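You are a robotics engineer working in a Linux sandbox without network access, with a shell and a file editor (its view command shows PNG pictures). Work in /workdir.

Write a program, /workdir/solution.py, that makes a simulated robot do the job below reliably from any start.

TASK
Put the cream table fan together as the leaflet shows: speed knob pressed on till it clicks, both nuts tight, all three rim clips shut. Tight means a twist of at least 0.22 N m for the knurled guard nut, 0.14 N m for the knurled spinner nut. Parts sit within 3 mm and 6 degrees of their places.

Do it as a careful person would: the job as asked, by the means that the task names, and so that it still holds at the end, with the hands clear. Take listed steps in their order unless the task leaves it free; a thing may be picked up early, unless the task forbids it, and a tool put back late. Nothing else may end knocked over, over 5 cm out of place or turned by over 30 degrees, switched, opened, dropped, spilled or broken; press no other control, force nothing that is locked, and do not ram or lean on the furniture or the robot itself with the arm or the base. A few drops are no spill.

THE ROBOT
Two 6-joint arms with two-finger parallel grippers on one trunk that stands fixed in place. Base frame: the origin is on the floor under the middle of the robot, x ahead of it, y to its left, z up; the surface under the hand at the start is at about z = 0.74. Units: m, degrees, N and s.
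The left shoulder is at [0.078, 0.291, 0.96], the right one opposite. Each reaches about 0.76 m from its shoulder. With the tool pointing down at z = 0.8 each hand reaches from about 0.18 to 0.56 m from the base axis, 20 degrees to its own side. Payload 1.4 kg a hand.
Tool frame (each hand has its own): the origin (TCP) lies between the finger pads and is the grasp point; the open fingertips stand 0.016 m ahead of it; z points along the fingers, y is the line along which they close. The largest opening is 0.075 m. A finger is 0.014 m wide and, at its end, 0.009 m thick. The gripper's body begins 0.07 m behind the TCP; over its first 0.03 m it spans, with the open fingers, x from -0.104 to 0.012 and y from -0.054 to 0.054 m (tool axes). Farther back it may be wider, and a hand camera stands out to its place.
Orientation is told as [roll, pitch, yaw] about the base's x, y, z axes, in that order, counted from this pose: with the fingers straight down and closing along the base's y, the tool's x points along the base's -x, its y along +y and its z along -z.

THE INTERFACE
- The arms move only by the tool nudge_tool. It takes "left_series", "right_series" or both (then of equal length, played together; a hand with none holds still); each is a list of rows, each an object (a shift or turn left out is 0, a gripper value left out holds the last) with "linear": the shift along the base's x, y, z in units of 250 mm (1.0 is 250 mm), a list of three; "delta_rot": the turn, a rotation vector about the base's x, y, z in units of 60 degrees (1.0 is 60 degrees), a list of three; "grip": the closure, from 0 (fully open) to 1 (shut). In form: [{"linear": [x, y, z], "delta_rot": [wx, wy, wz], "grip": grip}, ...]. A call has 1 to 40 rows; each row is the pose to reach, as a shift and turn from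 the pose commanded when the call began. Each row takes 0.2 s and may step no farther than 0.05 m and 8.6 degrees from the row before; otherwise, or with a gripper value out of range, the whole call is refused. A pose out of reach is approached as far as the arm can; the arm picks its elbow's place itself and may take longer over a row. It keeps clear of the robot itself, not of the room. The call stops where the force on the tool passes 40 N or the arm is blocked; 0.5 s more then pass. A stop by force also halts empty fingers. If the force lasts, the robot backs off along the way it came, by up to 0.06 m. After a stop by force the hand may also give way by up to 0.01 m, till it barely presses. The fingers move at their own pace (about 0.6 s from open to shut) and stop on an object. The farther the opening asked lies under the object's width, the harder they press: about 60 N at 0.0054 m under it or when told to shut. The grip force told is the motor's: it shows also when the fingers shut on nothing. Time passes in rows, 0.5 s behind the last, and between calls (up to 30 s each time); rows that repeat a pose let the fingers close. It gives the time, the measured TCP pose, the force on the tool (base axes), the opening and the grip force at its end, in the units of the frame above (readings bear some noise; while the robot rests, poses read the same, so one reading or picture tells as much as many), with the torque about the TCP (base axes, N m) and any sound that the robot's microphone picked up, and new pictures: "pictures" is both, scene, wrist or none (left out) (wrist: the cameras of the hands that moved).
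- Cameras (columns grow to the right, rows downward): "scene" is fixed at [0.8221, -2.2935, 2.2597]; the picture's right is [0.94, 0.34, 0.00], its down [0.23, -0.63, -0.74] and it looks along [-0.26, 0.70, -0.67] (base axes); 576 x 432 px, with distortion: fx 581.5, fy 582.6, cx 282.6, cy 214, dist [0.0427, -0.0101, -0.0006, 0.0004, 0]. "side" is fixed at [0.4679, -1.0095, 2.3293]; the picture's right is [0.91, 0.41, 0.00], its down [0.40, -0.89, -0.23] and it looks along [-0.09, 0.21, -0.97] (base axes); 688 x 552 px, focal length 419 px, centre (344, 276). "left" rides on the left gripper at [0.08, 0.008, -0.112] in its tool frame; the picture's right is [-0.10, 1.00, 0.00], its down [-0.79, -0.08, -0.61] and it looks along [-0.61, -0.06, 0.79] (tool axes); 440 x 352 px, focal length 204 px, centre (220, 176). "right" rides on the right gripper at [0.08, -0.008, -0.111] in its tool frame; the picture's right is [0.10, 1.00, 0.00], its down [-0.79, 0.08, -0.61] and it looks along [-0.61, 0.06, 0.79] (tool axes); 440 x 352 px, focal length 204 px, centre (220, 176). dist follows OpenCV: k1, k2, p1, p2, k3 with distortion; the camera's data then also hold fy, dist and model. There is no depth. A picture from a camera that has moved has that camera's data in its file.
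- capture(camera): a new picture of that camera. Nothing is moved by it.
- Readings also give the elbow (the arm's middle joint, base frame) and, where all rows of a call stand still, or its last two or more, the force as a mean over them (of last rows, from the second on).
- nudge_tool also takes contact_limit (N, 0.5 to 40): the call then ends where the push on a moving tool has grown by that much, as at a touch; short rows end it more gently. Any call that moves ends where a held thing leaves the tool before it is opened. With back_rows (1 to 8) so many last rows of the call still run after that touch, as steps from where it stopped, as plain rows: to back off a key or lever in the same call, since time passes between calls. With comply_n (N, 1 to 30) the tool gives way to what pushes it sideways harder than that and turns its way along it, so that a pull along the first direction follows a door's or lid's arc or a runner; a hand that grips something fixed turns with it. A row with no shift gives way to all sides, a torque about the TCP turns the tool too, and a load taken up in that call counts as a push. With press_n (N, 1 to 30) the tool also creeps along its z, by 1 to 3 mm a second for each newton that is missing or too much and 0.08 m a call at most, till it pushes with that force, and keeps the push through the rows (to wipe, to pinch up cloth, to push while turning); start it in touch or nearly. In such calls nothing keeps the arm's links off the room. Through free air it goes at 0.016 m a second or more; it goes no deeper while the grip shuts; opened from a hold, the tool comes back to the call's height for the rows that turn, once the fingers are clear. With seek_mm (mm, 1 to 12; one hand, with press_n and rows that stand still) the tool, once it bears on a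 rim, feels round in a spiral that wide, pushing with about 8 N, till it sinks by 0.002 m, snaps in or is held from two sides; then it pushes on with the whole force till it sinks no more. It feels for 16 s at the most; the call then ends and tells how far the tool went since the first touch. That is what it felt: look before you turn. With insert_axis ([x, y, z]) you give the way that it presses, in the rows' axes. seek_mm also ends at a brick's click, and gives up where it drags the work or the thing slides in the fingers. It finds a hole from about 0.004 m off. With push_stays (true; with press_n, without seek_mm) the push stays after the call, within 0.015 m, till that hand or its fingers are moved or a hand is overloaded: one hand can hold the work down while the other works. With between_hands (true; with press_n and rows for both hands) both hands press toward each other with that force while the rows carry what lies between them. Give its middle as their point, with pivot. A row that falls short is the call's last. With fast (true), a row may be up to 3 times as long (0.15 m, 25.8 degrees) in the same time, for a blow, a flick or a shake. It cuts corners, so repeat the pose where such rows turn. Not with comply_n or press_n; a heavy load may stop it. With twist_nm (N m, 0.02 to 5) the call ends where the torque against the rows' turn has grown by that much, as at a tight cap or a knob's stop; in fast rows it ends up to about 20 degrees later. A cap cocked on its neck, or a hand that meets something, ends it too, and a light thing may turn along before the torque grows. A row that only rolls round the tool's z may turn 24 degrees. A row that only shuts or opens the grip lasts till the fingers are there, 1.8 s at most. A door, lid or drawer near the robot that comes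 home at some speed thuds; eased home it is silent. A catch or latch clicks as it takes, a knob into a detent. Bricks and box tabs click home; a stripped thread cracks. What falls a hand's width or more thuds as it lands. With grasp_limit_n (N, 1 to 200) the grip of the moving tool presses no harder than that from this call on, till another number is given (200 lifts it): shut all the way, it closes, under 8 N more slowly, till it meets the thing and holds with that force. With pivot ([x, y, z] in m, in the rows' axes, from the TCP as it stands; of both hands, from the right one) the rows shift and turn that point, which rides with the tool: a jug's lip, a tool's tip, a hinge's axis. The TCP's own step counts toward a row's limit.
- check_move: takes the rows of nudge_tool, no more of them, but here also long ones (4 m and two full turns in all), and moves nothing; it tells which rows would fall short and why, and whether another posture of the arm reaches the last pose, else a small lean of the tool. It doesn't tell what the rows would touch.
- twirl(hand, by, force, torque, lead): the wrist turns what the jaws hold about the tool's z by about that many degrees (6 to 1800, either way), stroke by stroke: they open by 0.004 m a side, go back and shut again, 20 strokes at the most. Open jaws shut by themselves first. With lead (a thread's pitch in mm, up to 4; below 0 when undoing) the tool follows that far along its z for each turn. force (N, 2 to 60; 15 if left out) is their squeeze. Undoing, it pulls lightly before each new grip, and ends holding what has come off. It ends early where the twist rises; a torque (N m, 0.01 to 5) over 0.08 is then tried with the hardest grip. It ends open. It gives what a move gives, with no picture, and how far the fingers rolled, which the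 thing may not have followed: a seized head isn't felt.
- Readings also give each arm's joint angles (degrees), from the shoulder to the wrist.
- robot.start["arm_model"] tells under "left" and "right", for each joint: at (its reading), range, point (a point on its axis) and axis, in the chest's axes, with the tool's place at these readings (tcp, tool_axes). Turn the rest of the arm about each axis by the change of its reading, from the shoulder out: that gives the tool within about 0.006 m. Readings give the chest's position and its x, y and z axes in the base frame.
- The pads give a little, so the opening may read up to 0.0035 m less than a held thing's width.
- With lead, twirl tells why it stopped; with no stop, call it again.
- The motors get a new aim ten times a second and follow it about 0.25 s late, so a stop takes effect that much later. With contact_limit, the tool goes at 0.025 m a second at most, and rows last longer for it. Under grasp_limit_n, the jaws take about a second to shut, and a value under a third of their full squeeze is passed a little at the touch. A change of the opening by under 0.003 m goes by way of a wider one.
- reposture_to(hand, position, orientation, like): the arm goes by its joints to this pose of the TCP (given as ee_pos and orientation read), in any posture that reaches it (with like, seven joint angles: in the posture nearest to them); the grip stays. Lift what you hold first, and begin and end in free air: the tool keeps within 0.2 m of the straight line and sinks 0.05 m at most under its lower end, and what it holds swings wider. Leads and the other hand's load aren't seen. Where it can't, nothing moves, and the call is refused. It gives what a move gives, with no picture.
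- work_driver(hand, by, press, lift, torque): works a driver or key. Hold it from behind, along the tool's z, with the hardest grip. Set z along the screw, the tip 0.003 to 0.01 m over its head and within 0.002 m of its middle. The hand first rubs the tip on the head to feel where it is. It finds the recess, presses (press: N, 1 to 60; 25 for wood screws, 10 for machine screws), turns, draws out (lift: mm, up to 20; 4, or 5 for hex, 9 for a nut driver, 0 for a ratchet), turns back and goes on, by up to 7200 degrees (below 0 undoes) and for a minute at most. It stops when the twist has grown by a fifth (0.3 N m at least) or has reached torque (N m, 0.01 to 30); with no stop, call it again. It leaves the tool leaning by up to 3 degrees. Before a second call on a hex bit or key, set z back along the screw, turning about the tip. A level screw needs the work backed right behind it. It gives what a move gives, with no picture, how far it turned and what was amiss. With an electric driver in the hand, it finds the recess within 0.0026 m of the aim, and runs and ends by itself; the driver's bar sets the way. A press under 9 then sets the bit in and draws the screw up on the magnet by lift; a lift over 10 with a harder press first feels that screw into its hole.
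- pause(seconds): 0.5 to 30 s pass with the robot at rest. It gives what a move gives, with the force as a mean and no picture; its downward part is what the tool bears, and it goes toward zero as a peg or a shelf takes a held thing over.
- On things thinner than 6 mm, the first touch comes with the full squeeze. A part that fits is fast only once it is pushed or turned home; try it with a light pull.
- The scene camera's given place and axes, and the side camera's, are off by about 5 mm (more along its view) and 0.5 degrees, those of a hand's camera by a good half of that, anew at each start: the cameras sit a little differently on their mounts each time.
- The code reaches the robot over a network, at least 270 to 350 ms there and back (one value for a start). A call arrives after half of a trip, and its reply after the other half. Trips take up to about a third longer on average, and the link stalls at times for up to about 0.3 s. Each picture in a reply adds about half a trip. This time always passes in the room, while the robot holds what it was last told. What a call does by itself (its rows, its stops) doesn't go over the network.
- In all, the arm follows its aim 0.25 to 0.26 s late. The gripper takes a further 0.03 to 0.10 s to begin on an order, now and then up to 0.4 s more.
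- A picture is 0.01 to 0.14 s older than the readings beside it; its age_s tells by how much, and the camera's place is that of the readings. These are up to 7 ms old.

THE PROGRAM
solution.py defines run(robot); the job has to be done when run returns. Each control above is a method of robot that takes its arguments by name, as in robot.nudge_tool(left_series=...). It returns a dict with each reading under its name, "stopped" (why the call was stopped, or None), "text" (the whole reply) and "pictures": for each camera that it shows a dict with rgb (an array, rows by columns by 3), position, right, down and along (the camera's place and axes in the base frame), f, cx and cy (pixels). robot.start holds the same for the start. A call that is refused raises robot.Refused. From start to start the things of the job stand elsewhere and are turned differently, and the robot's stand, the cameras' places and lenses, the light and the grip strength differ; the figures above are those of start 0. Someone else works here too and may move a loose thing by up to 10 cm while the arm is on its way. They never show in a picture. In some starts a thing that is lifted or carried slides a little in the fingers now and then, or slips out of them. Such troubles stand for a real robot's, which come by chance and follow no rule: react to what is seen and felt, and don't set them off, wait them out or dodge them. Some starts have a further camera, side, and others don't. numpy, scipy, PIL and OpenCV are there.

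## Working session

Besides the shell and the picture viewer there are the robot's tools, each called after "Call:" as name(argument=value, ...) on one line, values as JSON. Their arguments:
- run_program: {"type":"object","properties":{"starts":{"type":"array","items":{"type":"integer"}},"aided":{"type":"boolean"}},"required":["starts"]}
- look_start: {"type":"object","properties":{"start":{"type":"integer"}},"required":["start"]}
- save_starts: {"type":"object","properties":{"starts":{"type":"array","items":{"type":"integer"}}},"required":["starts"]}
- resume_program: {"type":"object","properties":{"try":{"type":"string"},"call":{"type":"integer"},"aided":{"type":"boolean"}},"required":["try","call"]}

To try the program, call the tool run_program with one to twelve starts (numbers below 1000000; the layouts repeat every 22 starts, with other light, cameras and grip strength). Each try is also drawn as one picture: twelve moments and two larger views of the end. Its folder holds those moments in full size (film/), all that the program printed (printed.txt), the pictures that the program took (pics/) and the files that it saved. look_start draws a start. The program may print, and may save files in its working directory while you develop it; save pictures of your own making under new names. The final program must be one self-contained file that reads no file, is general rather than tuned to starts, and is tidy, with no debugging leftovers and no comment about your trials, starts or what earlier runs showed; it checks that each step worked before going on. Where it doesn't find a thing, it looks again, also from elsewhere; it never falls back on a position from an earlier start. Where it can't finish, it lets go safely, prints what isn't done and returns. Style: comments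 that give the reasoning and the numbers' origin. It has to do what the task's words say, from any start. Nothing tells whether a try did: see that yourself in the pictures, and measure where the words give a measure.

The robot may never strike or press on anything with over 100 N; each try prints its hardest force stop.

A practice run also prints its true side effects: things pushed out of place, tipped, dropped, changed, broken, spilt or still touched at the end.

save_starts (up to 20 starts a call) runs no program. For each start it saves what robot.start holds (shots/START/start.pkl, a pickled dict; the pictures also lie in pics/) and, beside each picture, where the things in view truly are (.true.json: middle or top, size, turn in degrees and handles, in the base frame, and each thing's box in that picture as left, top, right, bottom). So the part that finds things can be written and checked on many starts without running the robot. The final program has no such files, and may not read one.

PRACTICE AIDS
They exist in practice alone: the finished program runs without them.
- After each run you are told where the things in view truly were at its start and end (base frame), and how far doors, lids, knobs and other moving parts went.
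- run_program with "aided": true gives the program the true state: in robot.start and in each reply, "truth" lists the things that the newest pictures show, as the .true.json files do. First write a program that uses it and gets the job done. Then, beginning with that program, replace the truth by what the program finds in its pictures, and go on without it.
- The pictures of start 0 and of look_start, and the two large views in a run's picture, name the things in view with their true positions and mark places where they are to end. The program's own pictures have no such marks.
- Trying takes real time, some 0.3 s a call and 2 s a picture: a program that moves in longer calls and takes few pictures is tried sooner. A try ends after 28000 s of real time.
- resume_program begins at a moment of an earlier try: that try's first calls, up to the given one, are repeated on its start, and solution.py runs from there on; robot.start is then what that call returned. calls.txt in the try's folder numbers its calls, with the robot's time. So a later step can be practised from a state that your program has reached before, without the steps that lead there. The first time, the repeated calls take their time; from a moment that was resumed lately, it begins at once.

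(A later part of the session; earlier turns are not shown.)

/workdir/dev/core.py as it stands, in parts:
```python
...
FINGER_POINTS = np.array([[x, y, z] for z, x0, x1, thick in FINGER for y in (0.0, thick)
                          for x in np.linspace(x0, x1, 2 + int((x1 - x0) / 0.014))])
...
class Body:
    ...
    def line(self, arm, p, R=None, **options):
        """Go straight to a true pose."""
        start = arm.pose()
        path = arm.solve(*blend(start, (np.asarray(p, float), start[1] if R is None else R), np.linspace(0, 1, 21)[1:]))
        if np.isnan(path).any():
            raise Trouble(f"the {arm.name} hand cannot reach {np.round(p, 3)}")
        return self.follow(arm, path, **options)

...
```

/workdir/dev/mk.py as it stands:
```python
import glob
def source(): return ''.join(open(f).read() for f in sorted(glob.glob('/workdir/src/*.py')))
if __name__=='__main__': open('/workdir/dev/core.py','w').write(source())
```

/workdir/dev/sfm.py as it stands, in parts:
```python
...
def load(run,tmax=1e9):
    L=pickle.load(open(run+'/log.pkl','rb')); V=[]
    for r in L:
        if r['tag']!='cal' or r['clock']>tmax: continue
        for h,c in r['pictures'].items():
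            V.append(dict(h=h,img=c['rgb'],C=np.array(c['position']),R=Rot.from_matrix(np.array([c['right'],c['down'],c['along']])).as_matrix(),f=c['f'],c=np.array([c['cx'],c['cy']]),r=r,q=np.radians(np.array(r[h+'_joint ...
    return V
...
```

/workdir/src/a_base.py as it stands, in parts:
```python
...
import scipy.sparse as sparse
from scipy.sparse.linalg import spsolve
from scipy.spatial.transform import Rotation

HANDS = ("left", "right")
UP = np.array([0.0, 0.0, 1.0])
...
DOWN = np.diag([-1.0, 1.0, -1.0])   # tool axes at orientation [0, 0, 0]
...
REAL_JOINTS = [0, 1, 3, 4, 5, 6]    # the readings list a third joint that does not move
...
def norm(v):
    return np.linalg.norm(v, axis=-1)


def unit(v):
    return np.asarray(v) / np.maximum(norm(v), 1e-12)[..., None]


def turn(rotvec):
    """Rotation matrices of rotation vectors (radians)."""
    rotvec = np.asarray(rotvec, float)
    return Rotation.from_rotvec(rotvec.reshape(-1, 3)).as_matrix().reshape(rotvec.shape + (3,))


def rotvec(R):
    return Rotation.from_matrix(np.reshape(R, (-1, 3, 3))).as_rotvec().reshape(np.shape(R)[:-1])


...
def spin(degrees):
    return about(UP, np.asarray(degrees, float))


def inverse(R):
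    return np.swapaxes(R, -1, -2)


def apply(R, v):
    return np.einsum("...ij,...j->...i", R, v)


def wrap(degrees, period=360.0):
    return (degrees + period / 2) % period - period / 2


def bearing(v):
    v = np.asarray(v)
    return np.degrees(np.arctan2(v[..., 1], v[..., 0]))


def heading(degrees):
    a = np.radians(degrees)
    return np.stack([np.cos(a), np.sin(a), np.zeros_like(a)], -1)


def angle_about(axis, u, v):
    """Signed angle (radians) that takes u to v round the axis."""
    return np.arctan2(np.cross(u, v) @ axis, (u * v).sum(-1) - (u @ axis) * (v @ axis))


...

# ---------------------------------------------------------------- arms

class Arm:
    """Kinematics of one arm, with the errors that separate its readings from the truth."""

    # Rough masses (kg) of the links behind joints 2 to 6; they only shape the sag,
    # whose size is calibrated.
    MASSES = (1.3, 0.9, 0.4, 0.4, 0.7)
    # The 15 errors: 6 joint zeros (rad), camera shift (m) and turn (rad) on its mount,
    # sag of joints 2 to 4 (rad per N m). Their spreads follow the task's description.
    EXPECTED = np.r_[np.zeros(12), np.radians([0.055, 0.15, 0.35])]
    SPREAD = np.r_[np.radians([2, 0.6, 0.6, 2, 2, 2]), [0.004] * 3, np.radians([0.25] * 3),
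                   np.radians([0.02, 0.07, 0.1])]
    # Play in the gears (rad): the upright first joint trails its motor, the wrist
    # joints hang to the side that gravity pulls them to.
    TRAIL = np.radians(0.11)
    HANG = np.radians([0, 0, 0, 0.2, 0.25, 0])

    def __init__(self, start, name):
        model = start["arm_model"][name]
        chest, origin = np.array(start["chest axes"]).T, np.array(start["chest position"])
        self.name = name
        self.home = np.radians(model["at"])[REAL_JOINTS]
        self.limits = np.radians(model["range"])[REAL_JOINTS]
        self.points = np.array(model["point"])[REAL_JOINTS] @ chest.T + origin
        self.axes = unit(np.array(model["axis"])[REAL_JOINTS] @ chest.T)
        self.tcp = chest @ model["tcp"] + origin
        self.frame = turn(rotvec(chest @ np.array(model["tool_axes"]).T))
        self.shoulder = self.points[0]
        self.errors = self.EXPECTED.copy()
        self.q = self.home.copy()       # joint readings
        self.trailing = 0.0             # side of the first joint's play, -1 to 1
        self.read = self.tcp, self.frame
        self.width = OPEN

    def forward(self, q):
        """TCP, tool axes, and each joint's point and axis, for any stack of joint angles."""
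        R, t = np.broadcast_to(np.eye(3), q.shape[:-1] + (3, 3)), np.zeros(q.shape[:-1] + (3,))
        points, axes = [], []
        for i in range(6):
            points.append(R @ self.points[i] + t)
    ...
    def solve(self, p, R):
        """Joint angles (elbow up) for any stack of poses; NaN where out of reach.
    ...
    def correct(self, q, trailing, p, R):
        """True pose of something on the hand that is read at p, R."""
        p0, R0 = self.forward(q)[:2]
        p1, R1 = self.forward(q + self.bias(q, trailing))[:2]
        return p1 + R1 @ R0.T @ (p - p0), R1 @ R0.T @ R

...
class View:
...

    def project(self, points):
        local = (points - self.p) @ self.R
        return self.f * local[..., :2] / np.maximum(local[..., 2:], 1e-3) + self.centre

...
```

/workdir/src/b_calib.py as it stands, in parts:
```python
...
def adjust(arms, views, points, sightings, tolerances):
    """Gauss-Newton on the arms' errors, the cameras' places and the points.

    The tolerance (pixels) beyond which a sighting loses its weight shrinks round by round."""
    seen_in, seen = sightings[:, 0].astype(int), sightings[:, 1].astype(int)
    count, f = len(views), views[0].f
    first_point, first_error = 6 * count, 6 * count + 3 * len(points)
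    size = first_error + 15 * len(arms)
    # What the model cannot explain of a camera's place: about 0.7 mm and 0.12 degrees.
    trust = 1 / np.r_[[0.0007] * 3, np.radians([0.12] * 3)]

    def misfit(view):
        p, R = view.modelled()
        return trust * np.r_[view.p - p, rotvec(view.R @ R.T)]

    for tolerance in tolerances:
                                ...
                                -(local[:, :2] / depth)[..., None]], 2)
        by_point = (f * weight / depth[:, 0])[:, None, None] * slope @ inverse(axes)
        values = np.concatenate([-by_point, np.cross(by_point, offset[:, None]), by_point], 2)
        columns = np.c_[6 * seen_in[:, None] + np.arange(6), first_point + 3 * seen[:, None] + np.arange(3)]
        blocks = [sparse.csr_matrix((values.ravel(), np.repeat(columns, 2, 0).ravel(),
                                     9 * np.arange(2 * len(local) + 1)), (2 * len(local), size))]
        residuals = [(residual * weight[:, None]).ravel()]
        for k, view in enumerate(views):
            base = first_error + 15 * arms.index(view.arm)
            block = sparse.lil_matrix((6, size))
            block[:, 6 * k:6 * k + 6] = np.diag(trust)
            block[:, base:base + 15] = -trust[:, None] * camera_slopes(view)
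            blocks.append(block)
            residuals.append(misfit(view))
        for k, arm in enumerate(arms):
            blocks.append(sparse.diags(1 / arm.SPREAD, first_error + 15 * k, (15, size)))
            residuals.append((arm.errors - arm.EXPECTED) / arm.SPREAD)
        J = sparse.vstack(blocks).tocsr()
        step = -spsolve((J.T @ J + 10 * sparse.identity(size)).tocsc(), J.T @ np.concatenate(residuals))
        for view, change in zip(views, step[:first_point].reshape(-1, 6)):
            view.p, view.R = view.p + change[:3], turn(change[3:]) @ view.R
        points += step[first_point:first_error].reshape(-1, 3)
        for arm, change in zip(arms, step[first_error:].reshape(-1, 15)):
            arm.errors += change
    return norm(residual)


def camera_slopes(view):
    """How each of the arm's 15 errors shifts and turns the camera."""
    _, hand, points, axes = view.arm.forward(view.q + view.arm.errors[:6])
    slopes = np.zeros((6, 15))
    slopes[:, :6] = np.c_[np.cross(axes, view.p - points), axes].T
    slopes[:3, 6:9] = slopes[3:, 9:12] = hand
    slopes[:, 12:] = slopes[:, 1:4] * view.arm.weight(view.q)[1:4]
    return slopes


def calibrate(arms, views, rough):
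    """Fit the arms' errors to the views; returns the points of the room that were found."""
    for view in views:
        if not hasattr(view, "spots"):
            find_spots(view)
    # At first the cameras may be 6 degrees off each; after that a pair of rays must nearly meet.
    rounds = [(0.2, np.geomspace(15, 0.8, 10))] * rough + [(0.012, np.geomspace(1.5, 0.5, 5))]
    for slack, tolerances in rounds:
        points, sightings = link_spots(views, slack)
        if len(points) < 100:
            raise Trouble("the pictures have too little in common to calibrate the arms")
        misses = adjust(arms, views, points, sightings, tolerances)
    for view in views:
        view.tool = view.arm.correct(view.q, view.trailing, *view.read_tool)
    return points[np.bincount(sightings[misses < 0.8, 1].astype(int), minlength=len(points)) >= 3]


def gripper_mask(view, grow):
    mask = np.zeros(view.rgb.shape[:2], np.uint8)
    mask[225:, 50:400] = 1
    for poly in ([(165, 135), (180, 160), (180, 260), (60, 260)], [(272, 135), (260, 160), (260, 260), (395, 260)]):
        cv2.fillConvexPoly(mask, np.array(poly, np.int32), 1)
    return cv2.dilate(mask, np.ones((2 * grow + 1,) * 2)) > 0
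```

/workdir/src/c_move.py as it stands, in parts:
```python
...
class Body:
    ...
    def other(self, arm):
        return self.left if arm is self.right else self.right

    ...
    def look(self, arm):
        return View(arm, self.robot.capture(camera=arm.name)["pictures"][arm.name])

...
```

```bash
cd /workdir; cat > src/d_fit.py <<'EOF'


# ---------------------------------------------------------------- fitting shapes to pictures

def circle(radius, z, centre=(0.0, 0.0), count=36):
    return heading(np.arange(count) * 360 / count) * radius + [*centre, z]


def lathe(*profile, centre=(0.0, 0.0)):
    return np.concatenate([circle(radius, z, centre) for radius, z in profile])


def block(x, y, z):
    return np.array([[a, b, c] for a in x for b in y for c in z])


def hull_of(pixels):
    """Indices of the convex outline, in the order in which (dy, -dx) points outward."""
    return cv2.convexHull(pixels.astype(np.float32), clockwise=False, returnPoints=False)[:, 0]


def inside(outline, pixels, grow):
    """Which pixels lie in a convex outline that is grown by so many pixels."""
    sides = unit(np.roll(outline, -1, 0) - outline)
    normals = np.c_[sides[:, 1], -sides[:, 0]]
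    return (pixels @ normals.T - (outline * normals).sum(1)).max(1) < grow


def hand_solids(tool_pose, width):
    """Convex pieces of a hand: each finger in two parts, the body and the motor."""
    finger = FINGER_POINTS + [0, width / 2, 0]
    parts = [piece * [1, side, 1] for side in (1, -1)
             for piece in (finger[finger[:, 2] > -0.045], finger[finger[:, 2] < -0.035])]
    parts += [block((-0.104, 0.012), (-0.054, 0.054), (-0.056, -0.09)),
              lathe((0.03, -0.09), (0.03, -0.2), centre=(-0.044, 0))]
    return [tool_pose[0] + part @ tool_pose[1].T for part in parts]


def gripper_mask(view, grow):
    """Pixels that the camera's own gripper covers."""
    mask = np.zeros(view.rgb.shape[:2], np.uint8)
    for solid in hand_solids(view.tool, view.width):
        cv2.fillConvexPoly(mask, cv2.convexHull(view.project(solid).round().astype(np.int32)), 1)
    return cv2.dilate(mask, np.ones((2 * grow + 1,) * 2, np.uint8)) > 0


class Shape:
    """What a thing shows to a camera, in its own frame (z up from its foot).

    solids: convex clouds of points; the outline of their union counts.
    marks:  convex clouds that stand out from the solids by their colour.
    rings:  flat closed curves, each with what to expect of the brightness: +1 brighter inside,
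            -1 darker inside, 0 either, WIRE a thin bright line."""

    def __init__(self, solids=(), marks=(), rings=()):
        self.solids, self.marks, self.rings = list(solids), list(marks), list(rings)

    def contour(self, view, pose, covers):
        """Visible contour points (own frame), their outward normals in the picture, and their kinds."""
        place = lambda points: pose[0] + points @ pose[1].T

        def outline(points):
            pixels = view.project(points)
            return pixels[hull_of(pixels)], norm(points.mean(0) - view.p)

        in_front = lambda points: ((points - view.p) @ view.R[:, 2]).min() > 0.03
        blinds = [outline(c) for c in covers if in_front(c)]
        own = [outline(place(s)) for s in self.solids]
        found = [np.zeros((0, 6))]
        items = [(s, 0) for s in self.solids + self.marks] + self.rings
        for k, (points, kind) in enumerate(items):
            if not in_front(place(points)):
                continue
            pixels = view.project(place(points))
            order = hull_of(pixels)
            order = np.r_[order, order[0]]
            length = np.r_[0, np.cumsum(norm(np.diff(pixels[order], axis=0)))]
            at = np.arange(0.5, length[-1], max(1.5, length[-1] / 150))
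            walk = lambda values, s: np.stack([np.interp(s % length[-1], length, c) for c in values[order].T], 1)
            local = walk(points, at)
            world = place(local)
            where, tangent = view.project(world), unit(walk(pixels, at + 1) - walk(pixels, at - 1))
            keep = ((where > 4) & (where < np.array(view.rgb.shape[1::-1]) - 5)).all(1)
            keep[keep] = ~view.covered()[where[keep, 1].astype(int), where[keep, 0].astype(int)]
            for shade, depth in blinds:
                keep &= ~(inside(shade, where, 2) & (norm(world - view.p) > depth - 0.01))
            for j, (shade, depth) in enumerate(own):
                if k < len(own) and j != k:
                    keep &= ~inside(shade, where, 1)
                elif len(own) <= k < len(own) + len(self.marks):
                    keep &= ~(inside(shade, where, 1) & (norm(place(points).mean(0) - view.p) > depth + 0.004))
            found.append(np.c_[local, tangent[:, 1], -tangent[:, 0], np.full(len(at), kind)][keep])
        found = np.concatenate(found)
        return found[:, :3], found[:, 3:5], found[:, 5]


WIRE = 2


def find_edges(view, pixels, normals, kinds, reach):
    """How far along each normal the best edge lies (pixels), and how strong it is."""
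    steps = np.arange(-reach - 2, reach + 2.01, 0.5)
    spots = pixels[:, None] + steps[:, None] * normals[:, None]
    along = normals[:, None, ::-1] * [1, -1]
    profile = sum(cv2.remap(view.levels(), (spots + s * along).astype(np.float32), None, cv2.INTER_CUBIC,
                            borderMode=cv2.BORDER_REPLICATE) for s in (-0.7, 0, 0.7)) / 3
    slope = profile[:, 4:-2] - profile[:, 2:-4]
    light = profile.mean(2)
    ridge = light[:, 3:-3] - (light[:, :-6] + light[:, 6:]) / 2
    kinds = kinds[:, None]
    # A change of hue counts double: cream and the bench may be equally bright.
    mean = slope.mean(2)
    strength = np.sqrt(mean ** 2 + 4 * slope.var(2))
    strength = np.where(kinds == 0, strength, np.where(kinds == WIRE, ridge, strength * (kinds * mean < 0)))
    steps = steps[3:-3]
    peak = (strength[:, 1:-1] >= strength[:, :-2]) & (strength[:, 1:-1] > strength[:, 2:])
    worth = peak * np.sqrt(np.maximum(strength[:, 1:-1], 0)) * np.exp(-0.5 * (steps[1:-1] / reach) ** 2)
    row, best = np.arange(len(pixels)), worth.argmax(1) + 1
    a, b, c = (strength[row, best + d] for d in (-1, 0, 1))
    offset = steps[best] + 0.5 * np.clip((a - c) / np.minimum(2 * (a - 2 * b + c), -1e-6), -0.5, 0.5)
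    return offset, b * (worth.max(1) > 0)


class Fit:
    """A pose found by fit(), with the share of the visible contour that the pictures bear out."""

    def __init__(self, pose, support, count, spread):
        self.pose, self.support, self.count, self.spread = pose, support, count, spread
        self.p, self.R = pose
        self.yaw = float(bearing(self.R[:, 0]))
        self.tilt = float(np.degrees(np.arccos(np.clip(self.R[2, 2], -1, 1))))


EDGE = 6.0      # grey levels per pixel from which a change is an edge, not grain


def fit(shape, views, guess, doubt, reaches=(4, 3, 2, 1.5, 1.5), covers=()):
    """Move a shape from a guessed pose till its contours lie on the edges in the views.

    doubt: how far the guess may be off along x, y, z (m) and about them (degrees)."""
    p, R = guess
    prior = 1 / np.maximum(np.r_[doubt[:3], np.radians(doubt[3:])], 1e-7) ** 2
    for reach in reaches:
        slopes, offsets, strengths, owners = [], [], [], []
        for k, view in enumerate(views):
            local, normals, kinds = shape.contour(view, (p, R), list(covers) + view.others)
            if len(local) < 6:
                continue
            lever = local @ R.T
            offset, strength = find_edges(view, view.project(p + lever), normals, kinds, reach)
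            seen = (p + lever - view.p) @ view.R
            by_shift = np.c_[normals, -(normals * seen[:, :2]).sum(1) / seen[:, 2]] * (view.f / seen[:, 2:]) @ view.R.T
            slopes.append(np.c_[by_shift, np.cross(lever, by_shift), kinds != WIRE])
            offsets.append(offset)
            strengths.append(strength)
            owners.append(np.full(len(local), k))
        if not slopes:
            return Fit(guess, 0.0, 0, np.full(6, 1.0))
        slopes, offsets, strengths, owners = map(np.concatenate, (slopes, offsets, strengths, owners))
        # Glare swells or shrinks a whole outline a little; each view gets a term for that.
        J = np.c_[slopes[:, :6], slopes[:, 6:] * (owners[:, None] == np.arange(len(views)))]
        pull = np.r_[prior, np.full(len(views), 1 / 0.25 ** 2)]
        away = np.r_[p - guess[0], rotvec(R @ guess[1].T), np.zeros(len(views))]
        step = np.zeros(J.shape[1])
        for tolerance in np.geomspace(reach, reach / 4, 4):
            # Neighbouring contour points err together, so each counts as good to a pixel only.
            weight = np.clip(strengths / (2 * EDGE), 0, 1) ** 2 / (1 + ((offsets - J @ step) / tolerance) ** 2) ** 2
            normal = J.T @ (J * weight[:, None]) + np.diag(pull)
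            step = np.linalg.solve(normal, J.T @ (weight * offsets) - pull * away)
        p, R = p + step[:3], turn(step[3:6]) @ R
    good = (np.abs(offsets - J @ step) < 0.8) & (strengths > EDGE)
    return Fit((p, R), float(good.mean()), int(good.sum()), np.sqrt(np.diag(np.linalg.inv(normal))[:6]))
EOF
python3 - <<'EOF'
import re
p='/workdir/src/b_calib.py'; s=open(p).read(); s=s[:s.index('\n\ndef gripper_mask')]; open(p,'w').write(s)
p='/workdir/src/a_base.py'; s=open(p).read()
s=s.replace('''    def project(self, points):''','''    others = []
    _levels = _covered = None

    def levels(self):
        if self._levels is None:
            self._levels = cv2.GaussianBlur(self.rgb.astype(np.float32), (0, 0), 0.5)
        return self._levels

    def covered(self):
        if self._covered is None:
            self._covered = gripper_mask(self, 2)
        return self._covered

    def project(self, points):''')
open(p,'w').write(s)
EOF
cat > src/e_shapes.py <<'EOF'


# ---------------------------------------------------------------- the fan and its parts
# All sizes in m, measured in close pictures of the hands' cameras.

KNOB = Shape([lathe((0.0132, 0), (0.0132, 0.0165), (0.012, 0.018))], rings=[(circle(0.012, 0.018), 0)])
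GUARD_NUT = Shape([lathe((0.0222, 0), (0.0222, 0.015))], rings=[(circle(0.0156, 0.015), 0)])
SPINNER = Shape([lathe((0.0152, 0), (0.0152, 0.014), (0.0118, 0.019))], rings=[(circle(0.0118, 0.019), 1)])
PROPELLER = Shape(rings=[(circle(0.016, 0.026), 0), (circle(0.0045, 0.026), -1)])
REAR_GUARD = Shape([lathe((0.09, 0.031), (0.09, 0.033))],
                   rings=[(circle(0.034, 0.002), 1), (circle(0.015, 0.001), -1), (circle(0.003, 0.001, (0.0255, 0)), -1),
                          (circle(0.003, 0.001, (-0.0255, 0)), -1), (circle(0.055, 0.005, count=72), WIRE), (circle(0.072, 0.013, count=72), WIRE)])
FRONT_GUARD = Shape(marks=[lathe((0.0245, 0.043), (0.0245, 0.055)), lathe((0.0935, 0.0), (0.0935, 0.007))],
                    rings=[(circle(0.058, 0.036, count=72), WIRE), (circle(0.075, 0.025, count=72), WIRE)])
FAN = Shape([lathe((0.042, 0.085), (0.042, 0.135), (0.037, 0.14)), np.r_[lathe((0.06, 0), (0.06, 0.015)), lathe((0.029, 0), (0.029, 0.015), centre=(0, -0.09))],
             lathe((0.004, 0.16), (0.004, 0.197))])
EOF
python3 dev/mk.py
cat >> dev/rect.py <<'EOF'
def overlay(v,items,r=60,sc=4,covers=(),centre=None):
    c=v.project(items[0][1][0] if centre is None else centre).round().astype(int); x0,y0=c-r
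    im=cv2.warpAffine(np.ascontiguousarray(v.rgb[...,::-1]),np.array([[sc,0,-x0*sc],[0,sc,-y0*sc]],float),(2*r*sc,2*r*sc),flags=cv2.INTER_CUBIC)
    for shape,pose in items:
        loc,n,k=shape.contour(v,pose,list(covers)+v.others)
        for u in v.project(pose[0]+loc@pose[1].T): cv2.circle(im,tuple(((u-[x0,y0])*sc).round().astype(int)),1 if sc>3 else 0,(0,0,255),-1)
    return np.ascontiguousarray(im[::-1,::-1])
EOF
cat > /tmp/t.py <<'EOF'
import sys; sys.path.insert(0,'/workdir/dev')
from rect import *
np.set_printoptions(precision=1)
V,arms,X,S,m,T=pickle.load(open('/tmp/ba.pkl','rb'))
for v in V: v.tool=v.arm.correct(v.q,v.trailing,*v.read_tool)
W={v.tag:v for v in V if hasattr(v,'tag')}
for a in arms: print(np.degrees(a.errors[:6]))
ims=[]
for n,sh,i in (('speed knob',KNOB,23),('knurled guard nut',GUARD_NUT,25),('knurled spinner nut',SPINNER,27),('blue propeller',PROPELLER,13),('rear guard',REAR_GUARD,9),('front guard',FRONT_GUARD,19),('cream table fan',FAN,8)):
    t=T[n]; p=np.r_[t['centre'][:2],0.74]; R=spin(t['yaw'])
    if 'fan' in n: p=p+R@[0,0.03,0]
    f=fit(sh,V,(p-[.005,.003,0],R),[.01,.01,.01,0,0,3 if n in('rear guard','cream table fan') else 0],(5,4,4,3,2,1.5,1.5))
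    print(n,(f.p-p)*1000,round(f.yaw-t['yaw'],1),round(f.support,2),f.count,f.spread[:3]*1000)
    ims.append(overlay(W[i],[(sh,f.pose)],*((30,6) if sh in(KNOB,GUARD_NUT,SPINNER,PROPELLER) else (100,2.5)),centre=f.p+[0,0,0.08 if sh is FAN else 0.015]) if sh in(KNOB,GUARD_NUT,SPINNER,PROPELLER) else overlay(W[i],[(sh,f.pose)],85,3,centre=f.p+[0,0,0.1 if sh is FAN else 0.015]))
cv2.imwrite('/workdir/pics/a.png',np.vstack([np.hstack(ims[:4]+[np.zeros((360,90,3),'u1')]),np.hstack(ims[4:])]))
EOF
time python3 /tmp/t.py
```

```text
[ 2.   0.3  0.2 -1.   2.2 -1.9]
[-1.3  0.7 -0.2  2.1 -0.7 -2.3]
speed knob [-5.7 -6.1 -7.2] -0.0 0.85 2981 [0.1 0.1 0.1]
knurled guard nut [-7.3 -7.7 -8.4] 0.0 0.65 3297 [0.1 0.1 0.1]
knurled spinner nut [-3.4 -3.3 -5.3] 0.0 0.76 1867 [0.1 0.1 0.1]
blue propeller [ 0.2 -2.7 -6.2] -0.0 0.2 425 [0.4 0.3 0.3]
rear guard [-7.8 -3.3 -4.4] 3.9 0.22 5381 [0.1 0.1 0.1]
front guard [-6.3 -2.1 -1.7] 0.0 0.6 9735 [0. 0. 0.]
cream table fan [-7.  -6.3  4.5] -2.1 0.44 5404 [0.  0.  0.1]
real	0m6.785s
user	0m11.366s
sys	0m0.299s
```

View /workdir/pics/a.png

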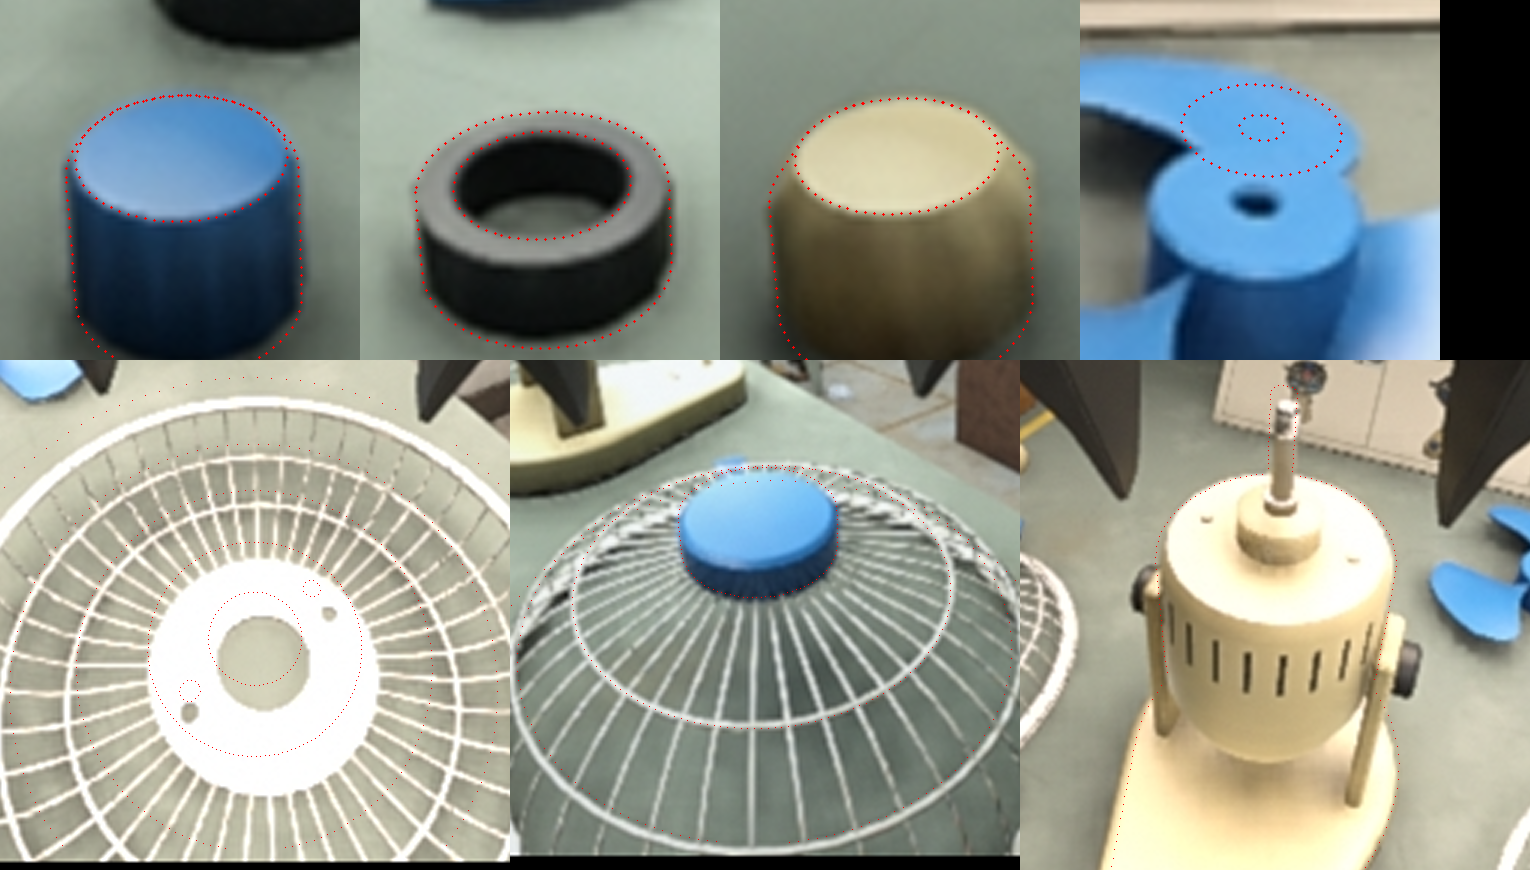

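```bash
cd /workdir; python3 - <<'EOF'
p='/workdir/src/a_base.py'; s=open(p).read()
i=s.index('# ---------------------------------------------------------------- arms')
s=s[:i]+'''# ---------------------------------------------------------------- arms

class Chain:
    """Geometry of a six-joint arm, given at the joint angles `home`."""

    def __init__(self, home, limits, points, axes, tcp, frame):
        self.home, self.limits, self.points, self.axes, self.tcp, self.frame = home, limits, points, axes, tcp, frame

    def moved(self, shift, R):
        return Chain(self.home, self.limits, self.points @ R.T + shift, self.axes @ R.T,
                     R @ self.tcp + shift, R @ self.frame)

    def forward(self, q):
        """TCP, tool axes, and each joint's point and axis, for any stack of joint angles."""
        R, t = np.broadcast_to(np.eye(3), q.shape[:-1] + (3, 3)), np.zeros(q.shape[:-1] + (3,))
        points, axes = [], []
        for i in range(6):
            points.append(R @ self.points[i] + t)
            axes.append(R @ self.axes[i])
            R = R @ turn((q[..., i] - self.home[i])[..., None] * self.axes[i])
            t = points[-1] - R @ self.points[i]
        return R @ self.tcp + t, R @ self.frame, np.stack(points, -2), np.stack(axes, -2)

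    def solve(self, p, R):
        """Joint angles (elbow up) for any stack of poses; NaN where out of reach.

        Joints 2 to 4 are parallel and joints 5 and 6 meet in a point that lies in the
        arm's plane, so the angles follow one after the other."""
        P, A = self.points, self.axes
        normal, z0 = A[1], self.frame[:, 2]
        wrist0 = P[5] + A[5] * ((P[4] - P[5]) @ A[5])
        wrist = p + R @ (self.frame.T @ (wrist0 - self.tcp))
        d1 = angle_about(A[0], np.cross(normal, UP), wrist - P[0])
        undo = turn(-d1[..., None] * A[0])
        wrist, R = apply(undo, wrist - P[0]) + P[0], undo @ R
        side = np.sign(np.cross(normal, z0) @ A[4])
        pitch = angle_about(normal, A[4], side * np.cross(normal, R[..., 2]))
        pitched = turn(pitch[..., None] * normal)
        R = inverse(pitched) @ R
        d5 = angle_about(A[4], z0, R[..., 2])
        d6 = angle_about(A[5], self.frame[:, 0], apply(turn(-d5[..., None] * A[4]), R[..., 0]))
        span = wrist + pitched @ (P[3] - wrist0) - P[1]
        upper, fore = P[2] - P[1], P[3] - P[2]
        bend = (norm(span) ** 2 - upper @ upper - fore @ fore) / (2 * norm(upper) * norm(fore))
        d3 = np.arccos(np.clip(bend, -1, 1)) - angle_about(normal, upper, fore)
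        d2 = angle_about(normal, upper + turn(d3[..., None] * normal) @ fore, span)
        q = self.home + np.stack([d1, d2, d3, pitch - d2 - d3, d5, d6], -1)
        middle = self.limits.mean(1)
        q = middle + wrap(q - middle, 2 * np.pi)
        return np.where((np.abs(bend) < 1)[..., None], q, np.nan)


class Arm:
    """One arm: its readings, and the errors that separate them from the truth."""

    # Rough masses (kg) of the links behind joints 2 to 6; they only shape the sag,
    # whose size is calibrated.
    MASSES = (1.3, 0.9, 0.4, 0.4, 0.7)
    # The errors: 6 joint zeros (rad); the camera's shift (m) and turn (rad) on its mount; the sag
    # of joints 2 to 4 (rad per N m); the shoulder's shift and turn on the trunk.
    EXPECTED = np.r_[np.zeros(12), np.radians([0.05, 0.13, 0.33]), np.zeros(6)]
    SPREAD = np.r_[np.radians([2, 0.5, 0.5, 2, 2, 2]), [0.004] * 3, np.radians([0.25] * 3),
                   np.radians([0.015, 0.05, 0.08]), [0.0015] * 3, np.radians([0.3] * 3)]
    # Play in the gears (rad): the upright first joint trails its motor, the wrist
    # joints hang to the side that gravity pulls them to.
    TRAIL = np.radians(0.11)
    HANG = np.radians([0, 0, 0, 0.2, 0.25, 0])

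    def __init__(self, start, name):
        model = start["arm_model"][name]
        self.name = name
        self.side = 1 if name == "left" else -1
        self.told = Chain(np.radians(model["at"])[REAL_JOINTS], np.radians(model["range"])[REAL_JOINTS],
                          np.array(model["point"])[REAL_JOINTS], unit(np.array(model["axis"])[REAL_JOINTS]),
                          np.array(model["tcp"]), turn(rotvec(np.array(model["tool_axes"]).T))
                          ).moved(np.array(start["chest position"]), np.array(start["chest axes"]).T)
        self.levelled = self.told       # the same arm, once the trunk's own lean is known
        self.q = self.told.home.copy()  # joint readings
        self.trailing = 0.0             # side of the first joint's play, -1 to 1
        self.set_errors(self.EXPECTED)

    def set_errors(self, errors):
        self.errors = errors.copy()
        self.shoulder = self.levelled.points[0]
        R = turn(errors[18:21])
        chain = self.levelled.moved(errors[15:18] + self.shoulder - R @ self.shoulder, R)
        self.forward, self.solve = chain.forward, chain.solve

    def margin(self, q):
        """Degrees by which true joint angles keep from the nearest limit (-99 where out of reach)."""
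        q = q - self.errors[:6]
        room = np.degrees(np.minimum(q - self.told.limits[:, 0], self.told.limits[:, 1] - q))
        return np.nan_to_num(room.min(-1), nan=-99.0)

    def weight(self, q):
        """Torque of gravity about each joint."""
        _, R, P, A = self.told.forward(q)
        middles = ((P[..., 1, :] + P[..., 2, :]) / 2, (P[..., 2, :] + P[..., 3, :]) / 2,
                   P[..., 3, :], P[..., 4, :], P[..., 5, :] + 0.03 * R[..., 2])
        torque = np.zeros(q.shape)
        for link, (middle, mass) in enumerate(zip(middles, self.MASSES), 1):
            moment = np.cross(middle[..., None, :] - P, -9.8 * mass * UP)
            torque[..., :link + 1] += (moment * A).sum(-1)[..., :link + 1]
        return torque

    def bias(self, q, trailing):
        """What the true joint angles have beyond the readings q."""
        torque = self.weight(q)
        bias = self.errors[:6] + self.HANG * np.tanh(torque / 0.1)
        bias[..., 0] -= self.TRAIL * trailing
        bias[..., 1:4] += self.errors[12:15] * torque[..., 1:4]
        return bias

    def correct(self, q, trailing, p, R):
        """True pose of something on the hand that is read at p, R."""
        p0, R0 = self.told.forward(q)[:2]
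        p1, R1 = self.forward(q + self.bias(q, trailing))[:2]
        return p1 + R1 @ R0.T @ (p - p0), R1 @ R0.T @ R

    def note(self, reply):
        """Take over the readings of a reply."""
        axes = Rotation.from_euler("xyz", reply[self.name + "_orientation"], degrees=True).as_matrix() @ DOWN
        self.read = np.array(reply[self.name + "_ee_pos"]), axes
        q = np.radians(reply[self.name + "_joint angles"])[REAL_JOINTS]
        finer = self.told.solve(*self.read)     # the pose is told more finely than the angles
        if np.abs(finer - q).max() < 0.02:
            q = finer
        self.trailing = float(np.clip(self.trailing + (q[0] - self.q[0]) / self.TRAIL, -1, 1))
        self.q = q
        self.width = reply[self.name + "_grip_width"]
        self.force = np.array(reply[self.name + "_wrist_force"])
        self.torque = np.array(reply[self.name + "_torque"])

    def pose(self):
        """True pose of the tool."""
        return self.correct(self.q, self.trailing, *self.read)

    def joints(self):
        """True joint angles."""
        return self.q + self.bias(self.q, self.trailing)

    def reading_for(self, q):
        """The poses that are read when the true joint angles are q."""
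        near = q - self.bias(q - self.errors[:6], self.trailing)
        return self.told.forward(q - self.bias(near, self.trailing))[:2]


# ---------------------------------------------------------------- cameras

class View:
    """A picture of a hand's camera, with the camera's true place."""

    def __init__(self, arm, picture, other):
        self.arm, self.q, self.trailing = arm, arm.q.copy(), arm.trailing
        self.width, self.read_tool = arm.width, arm.read
        self.others = hand_solids(other.pose(), other.width)
        self.rgb = np.asarray(picture["rgb"])[..., :3]
        self.f = picture["f"]
        # The data count from a pixel's corner, the arrays from its middle.
        self.centre = np.array([picture["cx"], picture["cy"]]) - 0.5
        axes = np.array([picture["right"], picture["down"], picture["along"]]).T
        self.read = np.array(picture["position"], float), turn(rotvec(axes))
        self.p, self.R = self.modelled()
        self._levels = self._covered = None

    def modelled(self):
        """The camera's place as the arm's readings and errors give it."""
        p, R = self.arm.correct(self.q, self.trailing, *self.read)
        hand = R @ self.read[1].T @ self.read_tool[1]
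        return p + hand @ self.arm.errors[6:9], turn(hand @ self.arm.errors[9:12]) @ R

    def tool(self):
        """The tool's pose that goes with the camera's place."""
        p, R = self.arm.correct(self.q, self.trailing, *self.read_tool)
        eye, axes = self.modelled()
        return self.p + self.R @ axes.T @ (p - eye), self.R @ axes.T @ R

    def levels(self):
        if self._levels is None:
            self._levels = cv2.GaussianBlur(self.rgb.astype(np.float32), (0, 0), 0.5)
        return self._levels

    def covered(self):
        if self._covered is None:
            self._covered = gripper_mask(self, 2)
        return self._covered

'''+s[s.index('    def project(self, points):'):]
open(p,'w').write(s)
p='/workdir/src/d_fit.py'; s=open(p).read(); s=s.replace('hand_solids(view.tool, view.width)','hand_solids(view.tool(), view.width)'); open(p,'w').write(s)
p='/workdir/src/c_move.py'; s=open(p).read(); s=s.replace('["pictures"][arm.name])','["pictures"][arm.name], self.other(arm))'); open(p,'w').write(s)
p='/workdir/src/b_calib.py'; s=open(p).read()
s=s.replace('size = first_error + 15 * len(arms)','kinds = len(Arm.SPREAD)\n    size = first_error + kinds * len(arms)')
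s=s.replace('first_error + 15 * arms.index','first_error + kinds * arms.index').replace('base:base + 15','base:base + kinds').replace('first_error + 15 * k, (15, size)','first_error + kinds * k, (kinds, size)').replace('reshape(-1, 15)','reshape(-1, kinds)')
s=s.replace('arm.errors += change','arm.set_errors(arm.errors + change)')
s=s.replace("""arm's 15 errors""","arm's errors").replace('np.zeros((6, 15))','np.zeros((6, len(Arm.SPREAD)))').replace('''    slopes[:, 12:] = slopes[:, 1:4] * view.arm.weight(view.q)[1:4]
''','''    slopes[:, 12:15] = slopes[:, 1:4] * view.arm.weight(view.q)[1:4]
    slopes[:, 15:] = np.eye(6)
    slopes[:3, 18:] = np.cross(np.eye(3), view.p - view.arm.shoulder).T
''')
s=s.replace('''    for view in views:
        view.tool = view.arm.correct(view.q, view.trailing, *view.read_tool)
''','')
s=s.replace('''        step = -spsolve((J.T @ J + 10 * sparse.identity(size)).tocsc(), J.T @ np.concatenate(residuals))''',
'''        step = -solve_with_points(J.T @ J + 10 * sparse.identity(size), J.T @ np.concatenate(residuals),
                                  first_point, first_error)''')
s=s.replace('''def camera_slopes(''','''def solve_with_points(H, g, first, end):
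    """Solve H x = g, where the unknowns from first to end are points that only tie to the others."""
    H = H.tocsr()
    rest = np.r_[:first, end:H.shape[0]]
    own = H[first:end, first:end].tobsr((3, 3))
    own.data = np.linalg.inv(own.data)
    tie = H[rest][:, first:end]
    passed = tie @ own
    x = np.zeros(len(g))
    x[rest] = np.linalg.solve((H[rest][:, rest] - passed @ tie.T).toarray(), g[rest] - passed @ g[first:end])
    x[first:end] = own @ (g[first:end] - tie.T @ x[rest])
    return x


def camera_slopes(''')
s+='''

def fit_plane(points, tolerances, stiffness=0.0):
    """Slopes and height at x = y = 0 of the near-level plane that most of the points lie in."""
    A = np.c_[points[:, :2], np.ones(len(points))]
    plane = np.array([0, 0, np.median(points[:, 2])])
    for tolerance in tolerances:
        weight = 1 / (1 + ((A @ plane - points[:, 2]) / tolerance) ** 2) ** 2
        plane = np.linalg.solve(A.T @ (A * weight[:, None]) + np.diag([stiffness, stiffness, 0]),
                                A.T @ (weight * points[:, 2]))
    return plane


def level(arms, views, plane, height):
    """Turn the robot and its views so that a plane becomes level, at a given height; returns the move.

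    The trunk itself leans by a degree or so, which no reading and no joint's zero tells."""
    R = turn(np.cross(unit(np.r_[-plane[:2], 1]), UP))
    chest = np.array([0, 0, 0.96])
    shift = chest - R @ chest
    if height is not None:
        shift[2] = height - (R @ [0, 0, plane[2]])[2]
    for arm in arms:
        arm.levelled = arm.levelled.moved(shift, R)
        arm.set_errors(arm.errors)
    for view in views:
        view.p, view.R = R @ view.p + shift, R @ view.R
    return shift, R
'''
open(p,'w').write(s)
s=open('/workdir/src/a_base.py').read().replace('from scipy.sparse.linalg import spsolve\n',''); open('/workdir/src/a_base.py','w').write(s)
EOF
python3 dev/mk.py
cat >> dev/rect.py <<'EOF'
def replay(run,upto=None,arms=None):
    "arms and views (with .k = index in the log) of a run"
    L=pickle.load(open(f'/workdir/runs/{run}/log.pkl','rb'))
    arms=arms or [Arm(L[0][2],h) for h in HANDS]; V=[]
    for k,(name,kw,r) in enumerate(L[:upto]):
        if 'clock' in r:
            for a in arms: a.note(r)
        if k:
          for i,a in enumerate(arms):
            if a.name in r.get('pictures',{}): V.append(View(a,r['pictures'][a.name],arms[1-i])); V[-1].k=k
    return L,arms,V
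def truth(L):
    T={}
    for n,k,r in L:
        for x in r.get('truth') or []: T[x['name']]=x
    return T
EOF
cat > /tmp/t.py <<'EOF'
import sys,time; sys.path.insert(0,'/workdir/dev')
from rect import *
np.set_printoptions(precision=2)
L,arms,V=replay('006_start1'); T=truth(L)
t=time.time(); P=calibrate(arms,V,1); print(time.time()-t,len(P))
pl=fit_plane(P[abs(P[:,2])<0.12],(.04,.02,.01,.005,.005)); print(np.degrees(pl[:2]),pl[2]*1000); level(arms,V,pl,None)
for a in arms: print(np.degrees(a.errors[:6]),a.errors[15:18]*1000,np.degrees(a.errors[18:]))
for v in V: v.others=[]
pickle.dump((V,arms,T),open('/tmp/ba.pkl','wb'))
for n,sh,i in (('speed knob',KNOB,23),('knurled guard nut',GUARD_NUT,25),('knurled spinner nut',SPINNER,27),('blue propeller',PROPELLER,13),('rear guard',REAR_GUARD,9),('front guard',FRONT_GUARD,19),('cream table fan',FAN,8)):
    t=T[n]; p=np.r_[t['centre'][:2],0.74]; R=spin(t['yaw'])
    if 'fan' in n: p=p+R@[0,0.03,0]
    f=fit(sh,V,(p+np.cross([0,0,-.02],p),R),[.01,.01,.01,0,0,3 if n in('rear guard','cream table fan') else 0],(5,4,4,3,2,1.5,1.5))
    print(n,p,(f.p-p)*1000,round(f.yaw-t['yaw'],1),round(f.support,2),f.count)
EOF
python3 /tmp/t.py
```

```text
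13.295340538024902 887
[-1.19 -0.26] 3.1680178460188007
[ 1.92  0.04  0.24 -1.09  2.36 -2.02] [-0.19 -2.1   0.11] [-0.14  0.25 -0.04]
[-1.41  0.73 -0.05  2.2  -0.65 -2.47] [ 0.18  2.12 -0.1 ] [ 0.09 -0.25 -0.03]
speed knob [0.46 0.11 0.74] [-1.98 -6.43  4.5 ] -0.0 0.76 1655
knurled guard nut [0.51 0.05 0.74] [-3.64 -7.86  4.33] 0.0 0.55 1658
knurled spinner nut [0.35 0.25 0.74] [ 0.44 -3.66  4.67] 0.0 0.77 1002
blue propeller [ 0.67 -0.01  0.74] [-12.23 -13.98   1.67] -0.0 0.35 477
rear guard [ 0.56 -0.21  0.74] [-9.81 -8.17  5.06] -0.7 0.42 5955
front guard [0.29 0.08 0.74] [-2.82 -2.26  6.75] 0.0 0.57 4824
cream table fan [ 0.45 -0.05  0.74] [-6.08 -6.7   2.82] 0.7 0.38 2674
```

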